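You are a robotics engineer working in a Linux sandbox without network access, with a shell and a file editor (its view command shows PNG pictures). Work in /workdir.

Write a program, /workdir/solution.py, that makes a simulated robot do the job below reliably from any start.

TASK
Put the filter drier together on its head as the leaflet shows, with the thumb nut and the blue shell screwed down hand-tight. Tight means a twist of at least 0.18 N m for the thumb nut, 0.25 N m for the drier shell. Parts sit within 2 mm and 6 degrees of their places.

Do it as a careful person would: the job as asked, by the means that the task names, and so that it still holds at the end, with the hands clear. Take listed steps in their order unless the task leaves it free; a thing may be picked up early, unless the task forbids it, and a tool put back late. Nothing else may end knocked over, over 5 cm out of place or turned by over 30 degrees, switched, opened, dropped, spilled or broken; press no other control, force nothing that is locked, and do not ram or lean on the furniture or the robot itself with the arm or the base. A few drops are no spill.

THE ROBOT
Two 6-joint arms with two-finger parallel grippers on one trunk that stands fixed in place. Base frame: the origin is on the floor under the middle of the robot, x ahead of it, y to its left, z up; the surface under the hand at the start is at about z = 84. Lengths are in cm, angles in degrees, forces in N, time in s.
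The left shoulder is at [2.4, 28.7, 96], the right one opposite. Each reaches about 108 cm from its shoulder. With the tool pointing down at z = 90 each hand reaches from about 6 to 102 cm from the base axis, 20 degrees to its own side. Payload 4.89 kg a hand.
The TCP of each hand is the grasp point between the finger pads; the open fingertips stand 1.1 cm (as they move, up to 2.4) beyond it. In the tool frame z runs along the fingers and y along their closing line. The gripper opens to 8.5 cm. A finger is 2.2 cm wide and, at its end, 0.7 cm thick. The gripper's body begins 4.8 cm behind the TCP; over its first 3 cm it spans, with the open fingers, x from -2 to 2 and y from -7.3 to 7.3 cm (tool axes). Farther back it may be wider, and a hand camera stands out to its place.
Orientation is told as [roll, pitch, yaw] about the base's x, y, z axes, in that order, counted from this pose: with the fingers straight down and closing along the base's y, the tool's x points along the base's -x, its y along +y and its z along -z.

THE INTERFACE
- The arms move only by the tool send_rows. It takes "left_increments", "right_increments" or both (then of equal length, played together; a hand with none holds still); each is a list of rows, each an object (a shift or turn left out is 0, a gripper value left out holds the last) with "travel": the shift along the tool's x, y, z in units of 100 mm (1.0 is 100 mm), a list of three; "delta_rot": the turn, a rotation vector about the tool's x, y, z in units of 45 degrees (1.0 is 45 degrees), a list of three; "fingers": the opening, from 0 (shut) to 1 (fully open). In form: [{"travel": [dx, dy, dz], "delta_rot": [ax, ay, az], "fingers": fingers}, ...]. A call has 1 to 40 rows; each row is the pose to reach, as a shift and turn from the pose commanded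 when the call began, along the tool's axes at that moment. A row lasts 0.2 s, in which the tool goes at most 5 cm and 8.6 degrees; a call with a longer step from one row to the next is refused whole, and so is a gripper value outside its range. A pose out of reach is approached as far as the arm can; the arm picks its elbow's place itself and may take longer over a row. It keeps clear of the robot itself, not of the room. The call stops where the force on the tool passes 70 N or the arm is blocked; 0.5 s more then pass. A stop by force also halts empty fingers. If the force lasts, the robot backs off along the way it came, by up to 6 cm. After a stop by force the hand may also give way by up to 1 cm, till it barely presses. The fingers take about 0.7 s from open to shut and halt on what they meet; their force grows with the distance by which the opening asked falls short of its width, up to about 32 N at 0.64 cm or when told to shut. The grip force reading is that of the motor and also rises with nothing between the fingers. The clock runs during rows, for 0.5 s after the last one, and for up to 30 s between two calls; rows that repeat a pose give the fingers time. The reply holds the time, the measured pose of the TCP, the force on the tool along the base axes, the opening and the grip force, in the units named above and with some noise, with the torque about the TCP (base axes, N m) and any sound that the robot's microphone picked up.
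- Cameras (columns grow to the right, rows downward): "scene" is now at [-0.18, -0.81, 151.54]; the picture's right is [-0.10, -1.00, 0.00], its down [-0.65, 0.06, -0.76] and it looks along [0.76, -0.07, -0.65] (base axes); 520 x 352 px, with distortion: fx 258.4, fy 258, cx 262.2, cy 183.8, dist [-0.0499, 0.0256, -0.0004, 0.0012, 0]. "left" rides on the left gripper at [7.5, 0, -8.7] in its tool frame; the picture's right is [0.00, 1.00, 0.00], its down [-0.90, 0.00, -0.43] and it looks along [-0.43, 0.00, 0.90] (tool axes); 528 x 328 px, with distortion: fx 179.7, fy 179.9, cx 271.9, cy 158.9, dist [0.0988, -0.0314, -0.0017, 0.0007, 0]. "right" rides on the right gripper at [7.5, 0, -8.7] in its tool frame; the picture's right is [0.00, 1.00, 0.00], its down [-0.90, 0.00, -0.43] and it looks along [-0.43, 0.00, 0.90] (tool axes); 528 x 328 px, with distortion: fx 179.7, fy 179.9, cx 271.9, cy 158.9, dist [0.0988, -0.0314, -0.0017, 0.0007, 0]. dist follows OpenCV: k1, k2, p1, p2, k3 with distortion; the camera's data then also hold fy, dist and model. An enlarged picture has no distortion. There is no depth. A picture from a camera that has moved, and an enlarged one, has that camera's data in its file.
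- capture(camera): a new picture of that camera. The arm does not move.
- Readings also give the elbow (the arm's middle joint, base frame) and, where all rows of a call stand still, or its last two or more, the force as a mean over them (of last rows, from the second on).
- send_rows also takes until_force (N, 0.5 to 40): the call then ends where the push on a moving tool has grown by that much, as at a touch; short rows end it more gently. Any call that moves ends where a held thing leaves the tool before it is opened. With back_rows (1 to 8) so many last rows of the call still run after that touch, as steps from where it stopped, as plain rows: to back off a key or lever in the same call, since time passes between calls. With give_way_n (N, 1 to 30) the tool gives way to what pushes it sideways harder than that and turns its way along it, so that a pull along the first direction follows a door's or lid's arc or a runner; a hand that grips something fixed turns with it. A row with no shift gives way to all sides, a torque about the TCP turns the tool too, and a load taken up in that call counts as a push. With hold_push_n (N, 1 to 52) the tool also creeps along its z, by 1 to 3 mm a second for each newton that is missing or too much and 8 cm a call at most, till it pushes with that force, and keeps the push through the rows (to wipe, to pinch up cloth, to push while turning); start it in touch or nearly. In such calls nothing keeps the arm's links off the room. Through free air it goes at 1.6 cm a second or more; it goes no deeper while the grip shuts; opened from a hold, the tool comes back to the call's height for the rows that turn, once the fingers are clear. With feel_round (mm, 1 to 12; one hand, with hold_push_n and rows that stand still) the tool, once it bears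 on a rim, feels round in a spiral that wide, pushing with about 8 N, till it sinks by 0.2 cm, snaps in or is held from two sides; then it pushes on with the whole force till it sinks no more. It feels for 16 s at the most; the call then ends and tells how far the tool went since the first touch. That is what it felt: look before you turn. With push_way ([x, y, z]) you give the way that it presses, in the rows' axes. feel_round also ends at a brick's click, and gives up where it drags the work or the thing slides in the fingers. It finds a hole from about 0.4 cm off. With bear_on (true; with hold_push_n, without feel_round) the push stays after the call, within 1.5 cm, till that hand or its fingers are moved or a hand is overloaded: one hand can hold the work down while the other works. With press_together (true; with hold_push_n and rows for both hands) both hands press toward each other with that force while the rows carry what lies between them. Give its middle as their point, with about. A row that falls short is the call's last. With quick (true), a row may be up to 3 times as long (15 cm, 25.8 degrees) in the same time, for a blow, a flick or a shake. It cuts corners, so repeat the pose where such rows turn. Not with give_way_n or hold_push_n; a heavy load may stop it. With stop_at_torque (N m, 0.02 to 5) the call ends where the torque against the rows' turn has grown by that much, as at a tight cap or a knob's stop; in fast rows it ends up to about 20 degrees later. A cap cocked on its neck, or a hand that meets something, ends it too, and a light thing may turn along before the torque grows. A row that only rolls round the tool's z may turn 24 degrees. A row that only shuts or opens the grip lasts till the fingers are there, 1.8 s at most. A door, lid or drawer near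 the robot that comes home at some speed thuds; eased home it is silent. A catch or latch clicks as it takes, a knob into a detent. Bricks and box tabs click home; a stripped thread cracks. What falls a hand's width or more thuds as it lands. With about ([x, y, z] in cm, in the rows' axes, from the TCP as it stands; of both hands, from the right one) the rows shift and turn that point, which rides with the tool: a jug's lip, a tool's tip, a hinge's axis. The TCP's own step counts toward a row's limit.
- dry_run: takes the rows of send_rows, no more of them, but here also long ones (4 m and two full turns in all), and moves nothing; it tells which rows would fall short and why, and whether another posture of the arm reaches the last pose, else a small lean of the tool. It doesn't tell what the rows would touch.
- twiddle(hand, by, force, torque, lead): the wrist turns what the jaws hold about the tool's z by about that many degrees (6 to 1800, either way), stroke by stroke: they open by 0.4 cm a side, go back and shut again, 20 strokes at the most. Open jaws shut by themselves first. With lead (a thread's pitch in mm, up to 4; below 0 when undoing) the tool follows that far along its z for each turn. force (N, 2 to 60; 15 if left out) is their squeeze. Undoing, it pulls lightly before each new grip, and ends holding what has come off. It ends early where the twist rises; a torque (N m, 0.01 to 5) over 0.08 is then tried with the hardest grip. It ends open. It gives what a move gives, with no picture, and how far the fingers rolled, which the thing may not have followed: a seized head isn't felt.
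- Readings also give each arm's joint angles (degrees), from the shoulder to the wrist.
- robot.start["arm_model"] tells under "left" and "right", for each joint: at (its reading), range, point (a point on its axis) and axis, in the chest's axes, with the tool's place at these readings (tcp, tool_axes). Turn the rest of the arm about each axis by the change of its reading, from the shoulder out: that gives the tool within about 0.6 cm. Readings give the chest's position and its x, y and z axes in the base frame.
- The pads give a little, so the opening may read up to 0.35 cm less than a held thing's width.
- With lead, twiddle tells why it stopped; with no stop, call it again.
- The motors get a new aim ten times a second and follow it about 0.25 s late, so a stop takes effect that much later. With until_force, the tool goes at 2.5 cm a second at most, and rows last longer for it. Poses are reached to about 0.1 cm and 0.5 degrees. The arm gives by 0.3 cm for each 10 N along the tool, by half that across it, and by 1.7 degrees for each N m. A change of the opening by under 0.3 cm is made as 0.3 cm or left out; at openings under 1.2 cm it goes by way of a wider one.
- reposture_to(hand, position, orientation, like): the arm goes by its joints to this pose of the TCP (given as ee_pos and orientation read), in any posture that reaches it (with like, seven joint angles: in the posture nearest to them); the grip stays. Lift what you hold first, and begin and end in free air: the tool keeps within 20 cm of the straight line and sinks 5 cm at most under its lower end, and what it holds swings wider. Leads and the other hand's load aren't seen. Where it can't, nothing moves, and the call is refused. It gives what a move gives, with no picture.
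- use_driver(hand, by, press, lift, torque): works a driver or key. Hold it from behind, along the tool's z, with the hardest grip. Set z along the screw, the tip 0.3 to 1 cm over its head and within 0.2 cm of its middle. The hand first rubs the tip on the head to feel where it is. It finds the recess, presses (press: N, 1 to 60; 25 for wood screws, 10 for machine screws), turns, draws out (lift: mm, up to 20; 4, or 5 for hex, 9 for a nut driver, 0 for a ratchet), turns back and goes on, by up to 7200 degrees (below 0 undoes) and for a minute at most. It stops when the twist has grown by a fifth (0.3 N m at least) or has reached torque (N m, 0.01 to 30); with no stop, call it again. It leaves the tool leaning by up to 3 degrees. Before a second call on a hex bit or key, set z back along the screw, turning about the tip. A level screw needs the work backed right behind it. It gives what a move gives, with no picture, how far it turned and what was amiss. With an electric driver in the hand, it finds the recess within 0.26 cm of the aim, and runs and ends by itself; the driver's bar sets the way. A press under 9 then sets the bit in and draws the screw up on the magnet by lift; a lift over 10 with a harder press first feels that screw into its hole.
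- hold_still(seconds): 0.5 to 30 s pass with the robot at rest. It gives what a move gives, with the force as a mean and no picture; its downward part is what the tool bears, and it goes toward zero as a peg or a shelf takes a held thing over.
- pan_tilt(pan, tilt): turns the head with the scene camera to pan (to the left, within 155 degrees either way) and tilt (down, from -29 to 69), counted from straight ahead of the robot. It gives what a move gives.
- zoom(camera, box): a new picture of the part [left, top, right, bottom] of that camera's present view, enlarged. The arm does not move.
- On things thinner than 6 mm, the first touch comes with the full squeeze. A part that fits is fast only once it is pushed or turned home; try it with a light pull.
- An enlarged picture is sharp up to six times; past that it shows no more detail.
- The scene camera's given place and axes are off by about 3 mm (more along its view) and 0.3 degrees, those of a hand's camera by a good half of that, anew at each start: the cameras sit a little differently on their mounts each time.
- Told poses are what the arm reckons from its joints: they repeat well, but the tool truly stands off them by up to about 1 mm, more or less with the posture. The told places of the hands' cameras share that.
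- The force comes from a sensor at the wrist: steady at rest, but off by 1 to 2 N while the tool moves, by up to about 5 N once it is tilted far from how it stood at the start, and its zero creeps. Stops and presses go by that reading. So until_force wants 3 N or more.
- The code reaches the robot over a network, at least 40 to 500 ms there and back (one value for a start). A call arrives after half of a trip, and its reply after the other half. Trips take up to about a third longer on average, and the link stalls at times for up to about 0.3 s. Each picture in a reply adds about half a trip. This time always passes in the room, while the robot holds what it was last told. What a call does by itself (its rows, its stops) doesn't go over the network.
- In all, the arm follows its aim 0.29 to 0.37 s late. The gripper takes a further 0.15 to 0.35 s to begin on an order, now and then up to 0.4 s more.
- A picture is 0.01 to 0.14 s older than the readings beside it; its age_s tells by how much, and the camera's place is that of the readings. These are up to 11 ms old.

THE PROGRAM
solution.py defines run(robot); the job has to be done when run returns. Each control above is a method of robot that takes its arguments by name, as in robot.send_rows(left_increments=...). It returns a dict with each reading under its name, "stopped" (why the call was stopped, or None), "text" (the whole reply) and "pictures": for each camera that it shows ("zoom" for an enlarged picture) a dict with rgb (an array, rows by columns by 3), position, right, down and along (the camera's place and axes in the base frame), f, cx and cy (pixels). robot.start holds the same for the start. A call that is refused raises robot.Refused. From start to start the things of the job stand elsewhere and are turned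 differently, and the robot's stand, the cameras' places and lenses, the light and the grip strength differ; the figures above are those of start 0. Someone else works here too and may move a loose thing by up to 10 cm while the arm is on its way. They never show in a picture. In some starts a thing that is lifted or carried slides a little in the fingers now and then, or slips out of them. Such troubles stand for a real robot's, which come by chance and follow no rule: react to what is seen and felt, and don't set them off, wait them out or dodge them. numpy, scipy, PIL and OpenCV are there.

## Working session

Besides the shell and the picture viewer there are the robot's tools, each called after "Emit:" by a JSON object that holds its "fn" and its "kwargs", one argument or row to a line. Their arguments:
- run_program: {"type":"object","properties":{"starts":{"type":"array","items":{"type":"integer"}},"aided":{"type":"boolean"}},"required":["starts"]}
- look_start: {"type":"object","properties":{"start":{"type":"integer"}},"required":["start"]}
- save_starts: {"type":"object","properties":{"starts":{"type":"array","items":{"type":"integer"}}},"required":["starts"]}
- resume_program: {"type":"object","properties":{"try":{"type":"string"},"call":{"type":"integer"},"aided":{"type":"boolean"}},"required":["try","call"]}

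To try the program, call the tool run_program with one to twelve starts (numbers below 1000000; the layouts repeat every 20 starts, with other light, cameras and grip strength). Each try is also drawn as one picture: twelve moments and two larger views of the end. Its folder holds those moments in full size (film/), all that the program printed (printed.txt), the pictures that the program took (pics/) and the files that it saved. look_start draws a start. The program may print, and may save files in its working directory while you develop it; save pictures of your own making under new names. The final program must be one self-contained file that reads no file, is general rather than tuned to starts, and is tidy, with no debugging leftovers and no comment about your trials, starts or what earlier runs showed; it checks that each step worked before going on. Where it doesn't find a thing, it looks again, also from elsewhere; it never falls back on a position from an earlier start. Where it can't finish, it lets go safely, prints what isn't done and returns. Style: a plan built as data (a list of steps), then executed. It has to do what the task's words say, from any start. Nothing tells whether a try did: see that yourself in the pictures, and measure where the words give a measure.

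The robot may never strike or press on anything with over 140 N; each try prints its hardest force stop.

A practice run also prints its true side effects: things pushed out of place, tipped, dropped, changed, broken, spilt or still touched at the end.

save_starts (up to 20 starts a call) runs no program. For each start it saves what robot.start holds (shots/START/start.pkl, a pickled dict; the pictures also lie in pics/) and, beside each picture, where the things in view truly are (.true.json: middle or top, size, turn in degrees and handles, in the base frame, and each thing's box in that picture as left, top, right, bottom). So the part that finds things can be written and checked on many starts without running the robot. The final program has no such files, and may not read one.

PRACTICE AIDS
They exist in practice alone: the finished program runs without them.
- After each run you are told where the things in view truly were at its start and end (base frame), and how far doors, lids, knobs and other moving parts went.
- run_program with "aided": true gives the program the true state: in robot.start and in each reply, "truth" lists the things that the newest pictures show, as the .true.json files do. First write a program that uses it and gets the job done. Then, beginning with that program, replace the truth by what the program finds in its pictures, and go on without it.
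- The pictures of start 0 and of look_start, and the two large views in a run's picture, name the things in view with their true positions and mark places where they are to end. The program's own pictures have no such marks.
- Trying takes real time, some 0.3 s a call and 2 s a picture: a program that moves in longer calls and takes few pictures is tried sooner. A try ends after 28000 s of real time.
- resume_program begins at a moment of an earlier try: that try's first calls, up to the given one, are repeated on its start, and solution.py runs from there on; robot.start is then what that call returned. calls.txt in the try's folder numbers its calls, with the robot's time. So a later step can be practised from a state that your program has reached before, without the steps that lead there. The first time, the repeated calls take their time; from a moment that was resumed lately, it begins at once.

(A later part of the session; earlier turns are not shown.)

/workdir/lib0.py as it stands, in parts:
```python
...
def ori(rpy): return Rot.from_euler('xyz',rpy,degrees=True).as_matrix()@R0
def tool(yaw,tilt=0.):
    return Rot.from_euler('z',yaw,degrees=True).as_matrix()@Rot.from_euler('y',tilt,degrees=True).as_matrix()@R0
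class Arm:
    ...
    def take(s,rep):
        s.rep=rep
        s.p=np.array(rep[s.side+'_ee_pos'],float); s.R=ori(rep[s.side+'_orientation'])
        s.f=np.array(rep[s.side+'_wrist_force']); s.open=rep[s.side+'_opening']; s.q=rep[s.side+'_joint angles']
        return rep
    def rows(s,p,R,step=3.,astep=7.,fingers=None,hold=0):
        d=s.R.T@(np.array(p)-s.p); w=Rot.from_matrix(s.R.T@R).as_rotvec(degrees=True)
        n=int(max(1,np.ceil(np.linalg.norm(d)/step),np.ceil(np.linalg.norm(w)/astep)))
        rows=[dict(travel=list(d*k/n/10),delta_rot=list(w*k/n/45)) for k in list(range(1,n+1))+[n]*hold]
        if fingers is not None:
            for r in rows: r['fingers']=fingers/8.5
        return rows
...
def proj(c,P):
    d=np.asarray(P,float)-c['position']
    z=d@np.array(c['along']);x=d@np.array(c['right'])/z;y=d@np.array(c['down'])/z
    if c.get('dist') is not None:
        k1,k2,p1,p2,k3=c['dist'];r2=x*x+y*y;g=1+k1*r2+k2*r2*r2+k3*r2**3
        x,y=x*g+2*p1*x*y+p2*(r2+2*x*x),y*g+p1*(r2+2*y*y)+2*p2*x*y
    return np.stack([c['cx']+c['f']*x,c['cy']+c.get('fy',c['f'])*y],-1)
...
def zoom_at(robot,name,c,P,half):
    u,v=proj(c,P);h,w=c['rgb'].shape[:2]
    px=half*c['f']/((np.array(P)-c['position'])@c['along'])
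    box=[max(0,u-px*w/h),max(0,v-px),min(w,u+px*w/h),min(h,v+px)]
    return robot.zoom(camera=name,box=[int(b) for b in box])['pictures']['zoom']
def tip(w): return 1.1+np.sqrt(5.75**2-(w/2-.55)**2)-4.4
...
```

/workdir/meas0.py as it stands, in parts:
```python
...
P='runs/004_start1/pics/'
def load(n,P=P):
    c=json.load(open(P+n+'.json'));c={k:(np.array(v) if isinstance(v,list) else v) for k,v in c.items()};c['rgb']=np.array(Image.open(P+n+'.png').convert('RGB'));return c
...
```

View /workdir/v/a.png

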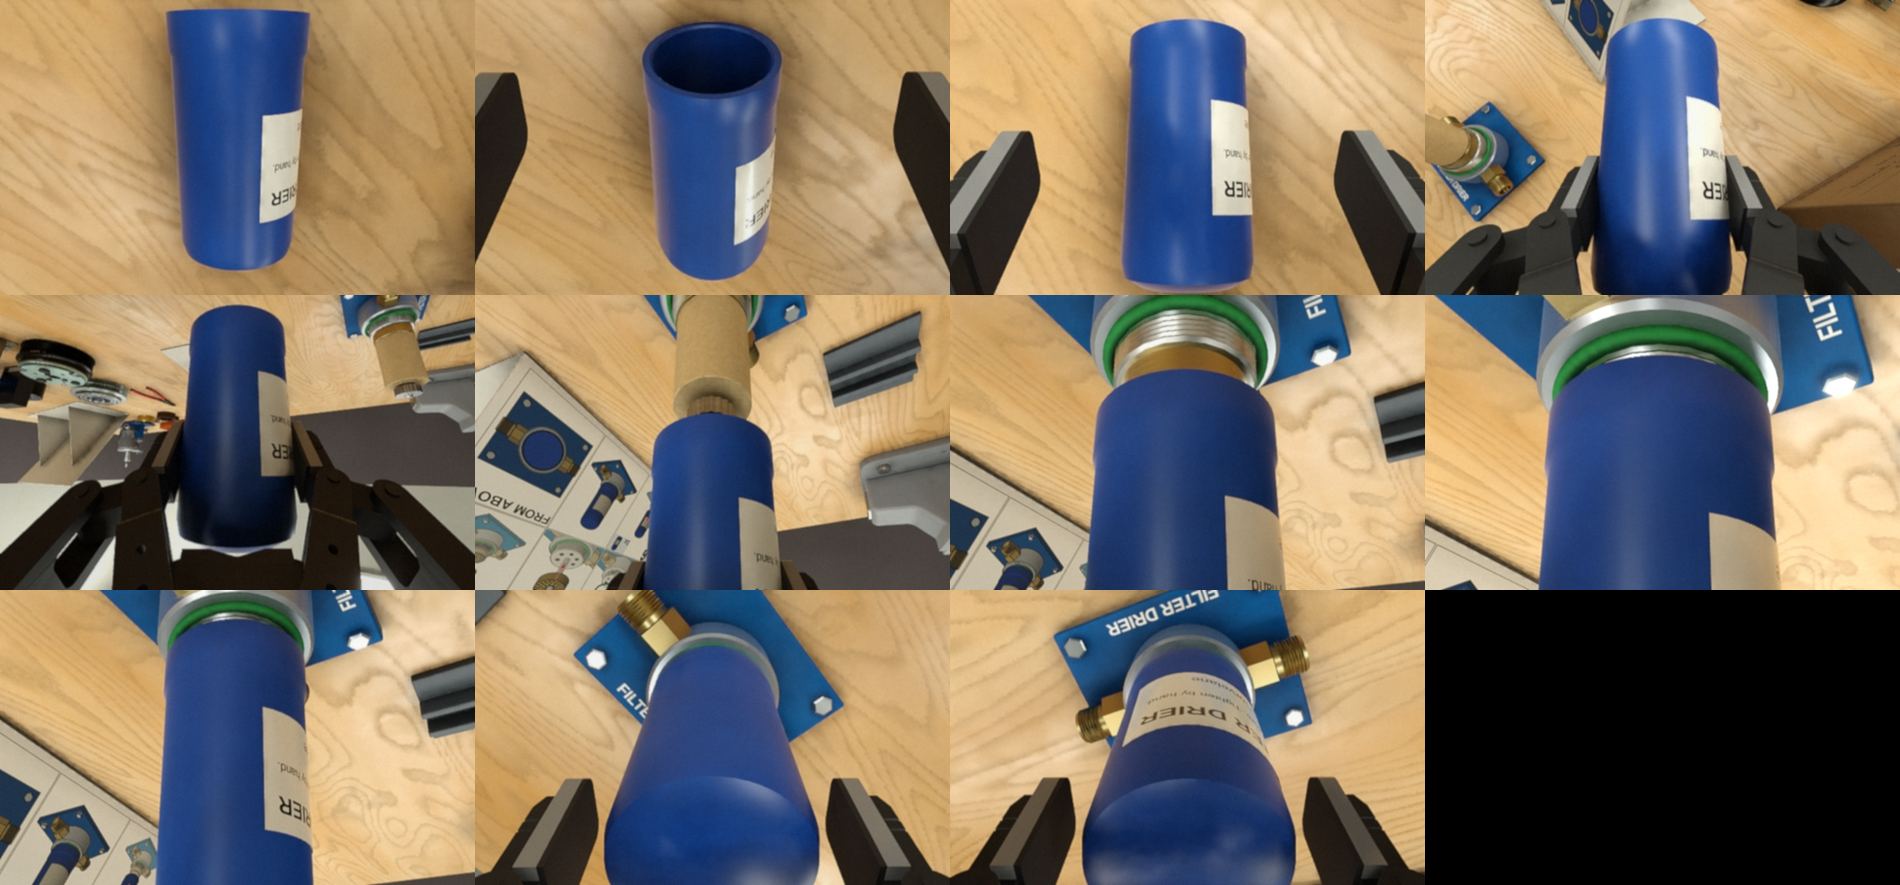

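```bash
cd /workdir
df -h . | tail -1; python3 - <<'E'
import pickle,numpy as np,cv2
from lib0 import *
from PIL import Image
print(cv2.__version__)
out=[]
for s in (0,6,9,10,15,16):
    d=pickle.load(open(f'shots/{s}/start.pkl','rb'));c=d['pictures']['scene']
    T={t['name']:t for t in json.load(open(f'shots/{s}/pics/000_scene.true.json'))['things']}
    H=np.array(T['vice jaw']['centre'])+[19,-39,0]
    im=np.log(cv2.GaussianBlur(c['rgb'].astype(np.float32),(0,0),.7)+8)
    f=np.dstack([im[...,0]-im[...,1],im[...,1]-im[...,2],im.mean(2)])
    g=np.stack(np.meshgrid(np.arange(-20,20)+H[0],np.arange(-25,25)+H[1],[84]),-1).reshape(-1,3)
    uv=proj(c,g).round().astype(int);v=f[uv[:,1].clip(0,351),uv[:,0].clip(0,519)]
    m=np.median(v,0);print(s,m,1.48*np.median(abs(v-m),0))
    vis=np.dstack([128+(f[...,0]-m[0])*600,128+(f[...,1]-m[1])*300,128+(f[...,2]-m[2])*150]).clip(0,255).astype(np.uint8)
    out.append(np.hstack([np.repeat(vis[:260,60:460,k:k+1],3,2) for k in range(3)]+[c['rgb'][:260,60:460]]))
Image.fromarray(np.vstack(out)).save('v/a.png')
E
```

```text
/dev/vda        252G  1.5G   80G   2% /
4.12.0
0 [0.16934562 0.3144207  5.071602  ] [0.02553362 0.05707573 0.07167706]
6 [2.6357174e-03 2.7346516e-01 5.4598875e+00] [0.00923469 0.08181189 0.04574365]
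9 [0.22553897 0.3905213  5.0909333 ] [0.04069882 0.08748128 0.15222748]
10 [0.17778659 0.31028795 4.9591007 ] [0.02786849 0.07289301 0.09661716]
15 [0.1744554  0.26871848 5.3148365 ] [0.04161131 0.07220493 0.06985771]
16 [0.19248796 0.29145837 5.2841673 ] [0.03373301 0.06532171 0.07257544]
```

View /workdir/v/a.png

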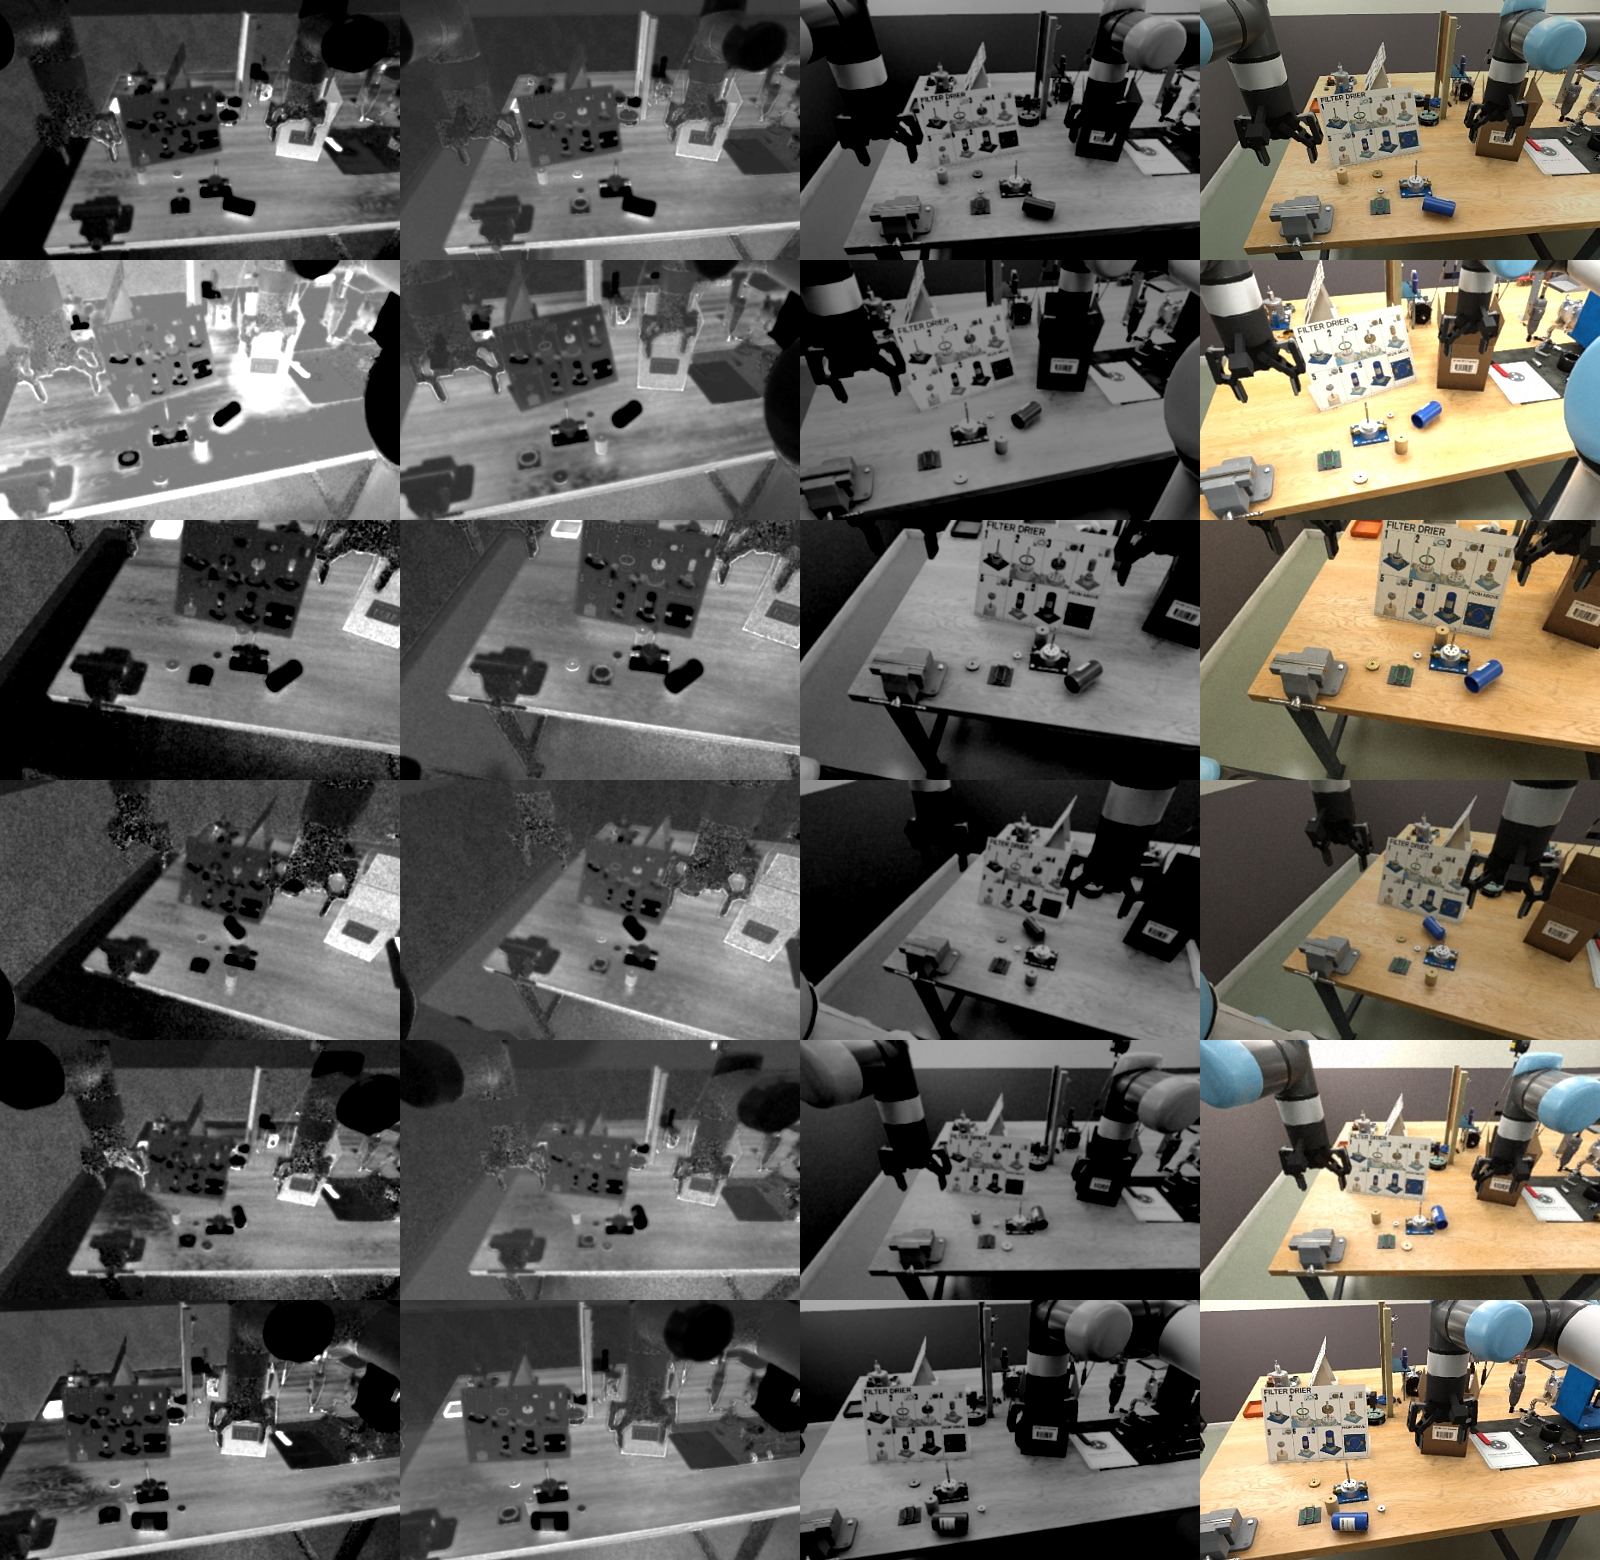

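```bash
cd /workdir; mkdir -p src; cat > src/a_base.py <<'E'
"""Assembles the filter drier on its head, in the leaflet's order.

Sealing ring, strainer, desiccant core, thumb nut, shell; nut and shell are screwed down
hand-tight. Things are found by fitting their known shapes to camera pictures. Grasps and
paths are chosen against a simple model of the arms and the bench. Units: cm, degrees, N.
"""
from dataclasses import dataclass
from itertools import product

import cv2
import numpy as np
from scipy.optimize import least_squares
from scipy.spatial import cKDTree
from scipy.spatial.transform import Rotation

# ---------------------------------------------------------------- the kit

BENCH = 84.0
PLATE_TOP, PLATE_HALF = BENCH + 0.8, (5.0, 6.0)
SHOULDER_TOP, SHOULDER_RADIUS = BENCH + 3.6, 3.3
BOSS_TOP, BOSS_RADIUS = BENCH + 5.0, 2.4
PORT_CIRCLE, PORT_RADIUS = 1.4, 0.28        # the six holes in the boss
ROD_TOP, ROD_RADIUS = BENCH + 13.9, 0.4
RAIL_TOP, STAND_HALF = BENCH + 1.5, 3.6     # the stand that the ring lies on


@dataclass(frozen=True)
class Part:
    name: str
    radius: float
    height: float
    bore: float             # radius of its hole
    width: float            # opening of the jaws that hold it
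    rest: float             # height of its middle once it is put on the head
    home: float             # height of its middle when it is fitted
    pitch: float = 0.0      # of its thread, mm
    tight: float = 0.0      # least twist that counts as tight, N m


RING = Part("sealing ring", 2.9, 0.4, 2.5, 0.62, BENCH + 3.8, BENCH + 3.8)
STRAINER = Part("strainer", 2.15, 1.2, 0.48, 4.27, BENCH + 5.6, BENCH + 5.6)
CORE = Part("desiccant core", 2.1, 6.0, 0.48, 4.15, BENCH + 9.2, BENCH + 9.2)
NUT = Part("thumb nut", 1.3, 1.3, 0.4, 2.58, BENCH + 13.6, BENCH + 12.85, 1.25, 0.18)
SHELL = Part("drier shell", 2.9, 10.9, 2.45, 5.76, BENCH + 10.0, BENCH + 9.45, 2.0, 0.25)
PARTS = (RING, STRAINER, CORE, NUT, SHELL)


class Setback(Exception):
    """A step went wrong in a way that another attempt may put right."""


# ---------------------------------------------------------------- geometry

UP = np.array([0.0, 0.0, 1.0])
FINGERS_DOWN = np.diag([-1.0, 1.0, -1.0])
norm = np.linalg.norm


def unit(v):
    return v / np.maximum(norm(v, axis=-1, keepdims=True), 1e-9)


def turn(axis, degrees):
    return Rotation.from_rotvec(unit(np.asarray(axis, float)) * degrees, degrees=True).as_matrix()


def rotation_vector(matrix):
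    return Rotation.from_matrix(matrix).as_rotvec(degrees=True)


def angle_between(a, b):
    return np.degrees(np.arccos(np.clip(a @ b, -1, 1)))


def heading(degrees):
    a = np.radians(degrees)
    return np.stack([np.cos(a), np.sin(a), np.zeros_like(a)], -1)


def bearing(v):
    return np.degrees(np.arctan2(v[1], v[0]))


def at_height(point, z):
    return np.array([point[0], point[1], z], float)


def across(axis):
    """Two unit vectors square to the axis and to each other."""
    u = unit(np.cross(axis, UP if abs(axis[2]) < 0.7 else [0.0, 1.0, 0.0]))
    return u, np.cross(axis, u)


def spokes(axis, count):
    """Unit vectors spread evenly round the axis."""
    u, v = across(axis)
    a = np.arange(count)[:, None] * 2 * np.pi / count
    return np.cos(a) * u + np.sin(a) * v


def swing(a, b):
    """The shortest turn that takes direction a to direction b."""
    pivot = np.cross(a, b)
    return turn(pivot if norm(pivot) > 1e-6 else across(a)[0], angle_between(a, b))


def tool_axes(yaw, tilt=0.0):
    """Tool pointing down, then tilted about its closing line (positive lifts the camera)."""
    return turn(UP, yaw) @ turn([0, 1, 0], tilt) @ FINGERS_DOWN


@dataclass
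class Pose:
    p: np.ndarray
    R: np.ndarray

    def point(self, local):
        return self.p + np.asarray(local) @ self.R.T

    def shifted(self, shift):
        return Pose(self.p + shift, self.R)

    def backed(self, distance):
        return self.shifted(-distance * self.R[:, 2])

    def blend(self, other, share):
        spin = Rotation.from_rotvec(share * rotation_vector(self.R.T @ other.R), degrees=True)
        return Pose(self.p + share * (other.p - self.p), self.R @ spin.as_matrix())


@dataclass
class Spot:
    """Where a part is. The shell's axis runs from its mouth to its dome."""
    part: Part
    centre: np.ndarray
    axis: np.ndarray
    score: float = 0.0

    @property
    def lying(self):
        return abs(self.axis[2]) < 0.6

    def into(self, pose):
        return Spot(self.part, (self.centre - pose.p) @ pose.R, self.axis @ pose.R, self.score)

    def out_of(self, pose):
        return Spot(self.part, pose.point(self.centre), pose.R @ self.axis, self.score)

    def flipped(self):
        return Spot(self.part, self.centre, -self.axis, self.score)

    def surface(self, spacing=0.5):
        part = self.part
        if part is RING:
            return self.centre + part.radius * spokes(self.axis, int(18 / spacing))
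        return drum(self.centre, self.axis, part.radius, part.height, spacing)


def drum(centre, axis, radius, height, spacing=0.5):
    """Points over the surface of a cylinder."""
    def count(length):
        return int(np.ceil(length / spacing)) + 1
    levels = np.linspace(-height / 2, height / 2, count(height))
    circles = [(radius, level) for level in levels]
    circles += product(np.linspace(0, radius, count(radius))[:-1], levels[[0, -1]])
    return np.vstack([centre + level * axis + r * spokes(axis, count(2 * np.pi * r))
                      for r, level in circles])


def slab(centre, yaw, half, spacing=0.5):
    """Points over a level rectangle."""
    x, y = (np.linspace(-h, h, int(2 * h / spacing) + 2) for h in half)
    return centre + np.array([(a, b, 0.0) for a, b in product(x, y)]) @ turn(UP, yaw).T
E
cat > src/c_arm.py <<'E'


# ---------------------------------------------------------------- the arms

FULL_OPENING = 8.5
PALM = 4.8                                  # behind the TCP
CAMERA_PLACE = np.array([7.5, 0.0, -8.7])   # in the tool's frame


def fingertip(opening):
    """How far the fingertips stand beyond the TCP; the linkage carries them on an arc."""
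    return np.sqrt(5.75 ** 2 - (opening / 2 - 0.55) ** 2) - 3.3


def beads(start, end, radius):
    """A rod as a string of spheres (x, y, z, radius)."""
    count = int(norm(np.subtract(end, start)) / (0.9 * radius)) + 2
    return np.c_[np.linspace(start, end, count), np.full(count, radius)]


def finger_spheres(opening):
    tip, y = fingertip(opening), opening / 2
    rods = [beads([x, s * (y + 0.4), tip - 0.4], [x, s * (y + 0.4), tip - 3.5], 0.4)
            for s, x in product((-1, 1), (-0.7, 0, 0.7))]
    rods += [beads([x, s * (y + 0.7), tip - 1.7], [x, s * (y + 1.0), tip - 3.7], 0.55)
             for s, x in product((-1, 1), (-0.55, 0.55))]
    return np.vstack(rods)


def gripper_spheres(opening):
    """Linkage, body, camera and connector, without the fingertips."""
    tip, y = fingertip(opening), opening / 2
    rods = [beads([0, 0, -11.5], [0, 0, -20], 4.2), beads([4.5, 0, -12], [7.8, 0, -10], 1.0),
            beads([7.9, 0, -9.4], [8.2, 0, -10.1], 1.8), beads([-5, 0, -9], [-5, 0, -11], 2.2),
            beads([0, -2, -6.9], [0, 2, -6.9], 2.1), beads([0, -2, -9], [0, 2, -9], 2.9)]
    for s, x in product((-1, 1), (-1, 1)):
        knuckle = [0.6 * x, s * (y + 2.3), tip - 5.1]
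        elbow = [0.6 * x, s * (5.4 + 0.25 * y), tip - 9.3 - 0.2 * y]
        rods += [beads([0.6 * x, s * (y + 0.9), tip - 4.3], knuckle, 0.8), beads(knuckle, elbow, 0.85),
                 beads([1.2 * x, s * (y + 0.8), tip - 4.5], [1.2 * x, s * 1.3, -7.6], 0.8)]
    return np.vstack(rods)


def placed(pose, spheres):
    return np.c_[pose.point(spheres[:, :3]), spheres[:, 3]]


class Linkage:
    """Kinematics of one arm, elbow up. The left arm is the right one's mirror image."""
    JOINTS = [0, 1, 3, 4, 5, 6]

    def __init__(self, start, side):
        model = start["arm_model"][side]
        point, axis = np.array(model["point"]), np.array(model["axis"])
        self.mirror = np.array([1.0, -1.0 if side == "left" else 1.0, 1.0])
        self.base = (np.array(start["chest position"]) + point[0]) * self.mirror
        self.upper = norm(np.cross(point[3] - point[1], axis[1]))
        self.fore = norm(np.cross(point[4] - point[3], axis[1]))
        self.offset = abs((point[5] - point[0]) @ axis[1])
        self.wrist = abs((point[6] - point[5]) @ axis[5])
        self.tool = abs((np.array(model["tcp"]) - point[5]) @ axis[6])
        self.low, self.high = np.array(model["range"])[self.JOINTS].T
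        self.low[[2, 4]] = 10, 15           # keep off the stretched elbow and the straight wrist
        self.high[4] = 165

    def _mirrored(self, pose):
        return Pose(pose.p * self.mirror, pose.R * np.outer(self.mirror, self.mirror))

    def chain(self, q):
        """The tool's pose and the links as spheres."""
        pitch = q[1] + q[2] - q[3]
        out, side = heading(q[0]), heading(q[0] + 90)

        def link(angle, length):
            return length * (np.sin(np.radians(angle)) * out + np.cos(np.radians(angle)) * UP)
        elbow = self.base + link(q[1], self.upper)
        first = elbow + link(q[1] + q[2], self.fore)
        second = first + self.offset * side
        ahead = link(pitch + 90, 1.0)
        third = second + self.wrist * ahead
        R = (Rotation.from_euler("ZYXZ"[:3], [q[0], pitch, 90 - q[4]], degrees=True).as_matrix()
             @ turn(UP, -q[5]) @ FINGERS_DOWN)
        spheres = np.vstack([beads(elbow, first, 4.8), beads(first - 1.5 * side, second, 5.0),
                             beads(second - 2.5 * ahead, third, 4.8),
                             beads(third - 2.5 * R[:, 2], third + 3 * R[:, 2], 4.8)])
        spheres[:, :3] *= self.mirror
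        return self._mirrored(Pose(third + self.tool * R[:, 2], R)), spheres

    def solve(self, pose, margin=4.0):
        """Joint angles for a pose, or None where it is out of reach."""
        pose = self._mirrored(pose)
        x, y, z = pose.p - self.tool * pose.R[:, 2] - self.base
        if np.hypot(x, y) < self.offset + 10:
            return None
        swivel = bearing([x, y]) - np.degrees(np.arcsin(self.offset / np.hypot(x, y)))
        M = turn(UP, -swivel) @ pose.R @ FINGERS_DOWN
        pitch, lean, roll = np.degrees([np.arctan2(M[0, 2], M[2, 2]), np.arcsin(np.clip(-M[1, 2], -1, 1)),
                                        np.arctan2(M[1, 0], M[1, 1])])
        reach = np.sqrt(x * x + y * y - self.offset ** 2) - self.wrist * np.cos(np.radians(pitch))
        rise = z + self.wrist * np.sin(np.radians(pitch))
        cosine = (reach ** 2 + rise ** 2 - self.upper ** 2 - self.fore ** 2) / (2 * self.upper * self.fore)
        if abs(cosine) > 1:
            return None
        bend = np.arccos(cosine)
        shoulder = np.degrees(np.arctan2(reach, rise) - np.arctan2(self.fore * np.sin(bend),
                                                                   self.upper + self.fore * cosine))
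        q = np.array([swivel, shoulder, np.degrees(bend), shoulder + np.degrees(bend) - pitch, 90 - lean, -roll])
        return q if np.all((q > self.low + margin) & (q < self.high - margin)) else None

    def strain(self, q):
        """Zero in a comfortable posture, growing toward the ends of the joints' ranges."""
        room = np.minimum(q - self.low, self.high - q)
        return float(np.sum(np.clip(1 - room / 25, 0, 1) ** 2))


class Arm:
    """One arm with its gripper: keeps the readings and turns poses into rows."""
    MAX_ROWS = 40

    def __init__(self, robot, side):
        self.robot, self.side = robot, side
        self.linkage = Linkage(robot.start, side)
        self.held = None                    # the part in the jaws, in the tool's frame
        self._read(robot.start)
        self.aim = self.pose                # what the arm was last told

    def _read(self, reply):
        def get(name):
            return np.array(reply[f"{self.side}_{name}"], float)
        axes = Rotation.from_euler("xyz", get("orientation"), degrees=True).as_matrix() @ FINGERS_DOWN
        self.pose = Pose(get("ee_pos"), axes)
        self.joints = get("joint angles")[Linkage.JOINTS]
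        self.opening = float(get("opening"))
        self.force, self.moment = get("wrist_force"), get("moment")
        self.reply = reply
        return reply["stopped"]

    def _send(self, rows, **options):
        return self._read(self.robot.send_rows(**{f"{self.side}_increments": rows}, **options))

    def play(self, poses, **options):
        """Goes through the poses, one to a row. Returns why it was stopped, or None."""
        while poses:
            start, rows = self.aim, []
            for pose in poses[:self.MAX_ROWS]:
                spin = rotation_vector(start.R.T @ pose.R)
                if norm(spin) > 150:
                    break
                rows.append({"travel": list((pose.p - start.p) @ start.R / 10), "delta_rot": list(spin / 45)})
            self.aim, poses = poses[len(rows) - 1], poses[len(rows):]
            stopped = self._send(rows, **options)
            if stopped or "hold_push_n" in options or norm(self.aim.p - self.pose.p) > 1.0:
                straight = norm(rotation_vector(self.aim.R.T @ self.pose.R)) < 1.0
                self.aim = Pose(self.pose.p, self.aim.R if straight else self.pose.R)
                return stopped
        return None

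    def line(self, goal, step=1.5, **options):
        """A straight move of `step` cm to a row."""
        spin = norm(rotation_vector(self.aim.R.T @ goal.R))
        count = int(max(norm(goal.p - self.aim.p) / step, spin / 5)) + 1
        poses = [self.aim.blend(goal, k / count) for k in range(1, count + 1)]
        return self.play(poses + [goal], **options)

    def settle(self, goal, point=(0.0, 0.0, 0.0)):
        """Brings a point of the tool as near to where the goal puts it as the arm can be told."""
        self.line(goal, 1.0)
        for _ in range(2):
            miss = goal.point(point) - self.pose.point(point)
            if norm(miss) < 0.04 or norm(miss) > 0.6:
                break
            self.line(self.aim.shifted(miss))

    def grip(self, opening):
        self._send([{"fingers": float(np.clip(opening / FULL_OPENING, 0, 1))}])

    def holds(self, part):
        return abs(self.opening - part.width) < (0.3 if part is RING else 0.35)

    def rest(self, seconds=0.5):
        self._read(self.robot.hold_still(seconds=seconds))

    def twiddle(self, **options):
        stopped = self._read(self.robot.twiddle(hand=self.side, **options))
        self.aim = self.pose
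        return stopped
E
sed -i 's/"ZYXZ"\[:3\]/"ZYX"/' src/c_arm.py
cat > t_kin.py <<'E'
import pickle,json
exec(open('src/a_base.py').read()+open('src/c_arm.py').read())
from meas0 import load
from lib0 import proj,ori
from PIL import Image
st=pickle.load(open('shots/1/start.pkl','rb'))
for side,q,p,o in (('left',[29.8,25.3,134.7,200.7,110.5,-158.0],[50.34,10.95,86.91],[-.2,44.8,179.8]),('right',[-10.3,14.4,103.1,136.5,48.1,-63.1],[71.0,-23.81,105.26],[-.4,-45.3,60.3])):
    K=Linkage(st,side);P,_=K.chain(np.array(q));print(P.p-p,rotation_vector(P.R.T@ori(o)),K.solve(Pose(np.array(p),ori(o)))-q)
print(vars(K))
K=Linkage(st,'left');out=[]
for n,w,p,o in (('028',8.5,[59.69,12.01,104.05],[.3,-.1,-.1]),('044',0,[59.69,12.01,104.05],[.3,-.1,-.1]),('049',0,[59.68,11.96,104.04],[.1,.1,89.8]),('020',8.5,[59.68,5.39,106.0],[.1,45,89.8])):
    c=load(n+'_zoom');P=Pose(np.array(p),ori(o));S=np.vstack([placed(P,finger_spheres(w)),placed(P,gripper_spheres(w)),K.chain(K.solve(P))[1]])
    im=cv2.resize(c['rgb'],None,fx=1.5,fy=1.5);m=np.zeros(im.shape[:2],np.uint8)
    for s in S:
        u=proj(c,s[:3])*1.5;r=1.5*s[3]*c['f']/((s[:3]-c['position'])@c['along']);cv2.circle(m,(int(u[0]),int(u[1])),int(r),1,-1)
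    cv2.drawContours(im,cv2.findContours(m,cv2.RETR_LIST,cv2.CHAIN_APPROX_NONE)[0],-1,(255,0,0),1);out.append(im[:528,:780])
print(len(S))
Image.fromarray(np.vstack([np.hstack(out[:2]),np.hstack(out[2:])])).save('v/a.png')
E
python3 t_kin.py
```

```text
[-0.0095939  -0.03511988  0.00538788] [0.03941686 0.0451817  0.00794253] [-0.0206337   0.03309965  0.0224224   0.09035648  0.04000384 -0.03479992]
[-0.05051236  0.0459726   0.02281016] [ 0.01395917 -0.03077336 -0.00704085] [-0.0447617   0.06777842 -0.0362639   0.02894705 -0.03570929 -0.04024903]
{'mirror': array([1., 1., 1.]), 'base': array([  5.98, -42.01,  96.  ]), 'upper': np.float64(42.4989341854), 'fore': np.float64(39.199715035740454), 'offset': np.float64(13.402360999999997), 'wrist': np.float64(9.999278000000004), 'tool': np.float64(24.207065999999998), 'low': array([-170.,  -95.,   10.,  -66.,   15., -175.]), 'high': array([170., 112., 164., 273., 165., 175.])}
213
```

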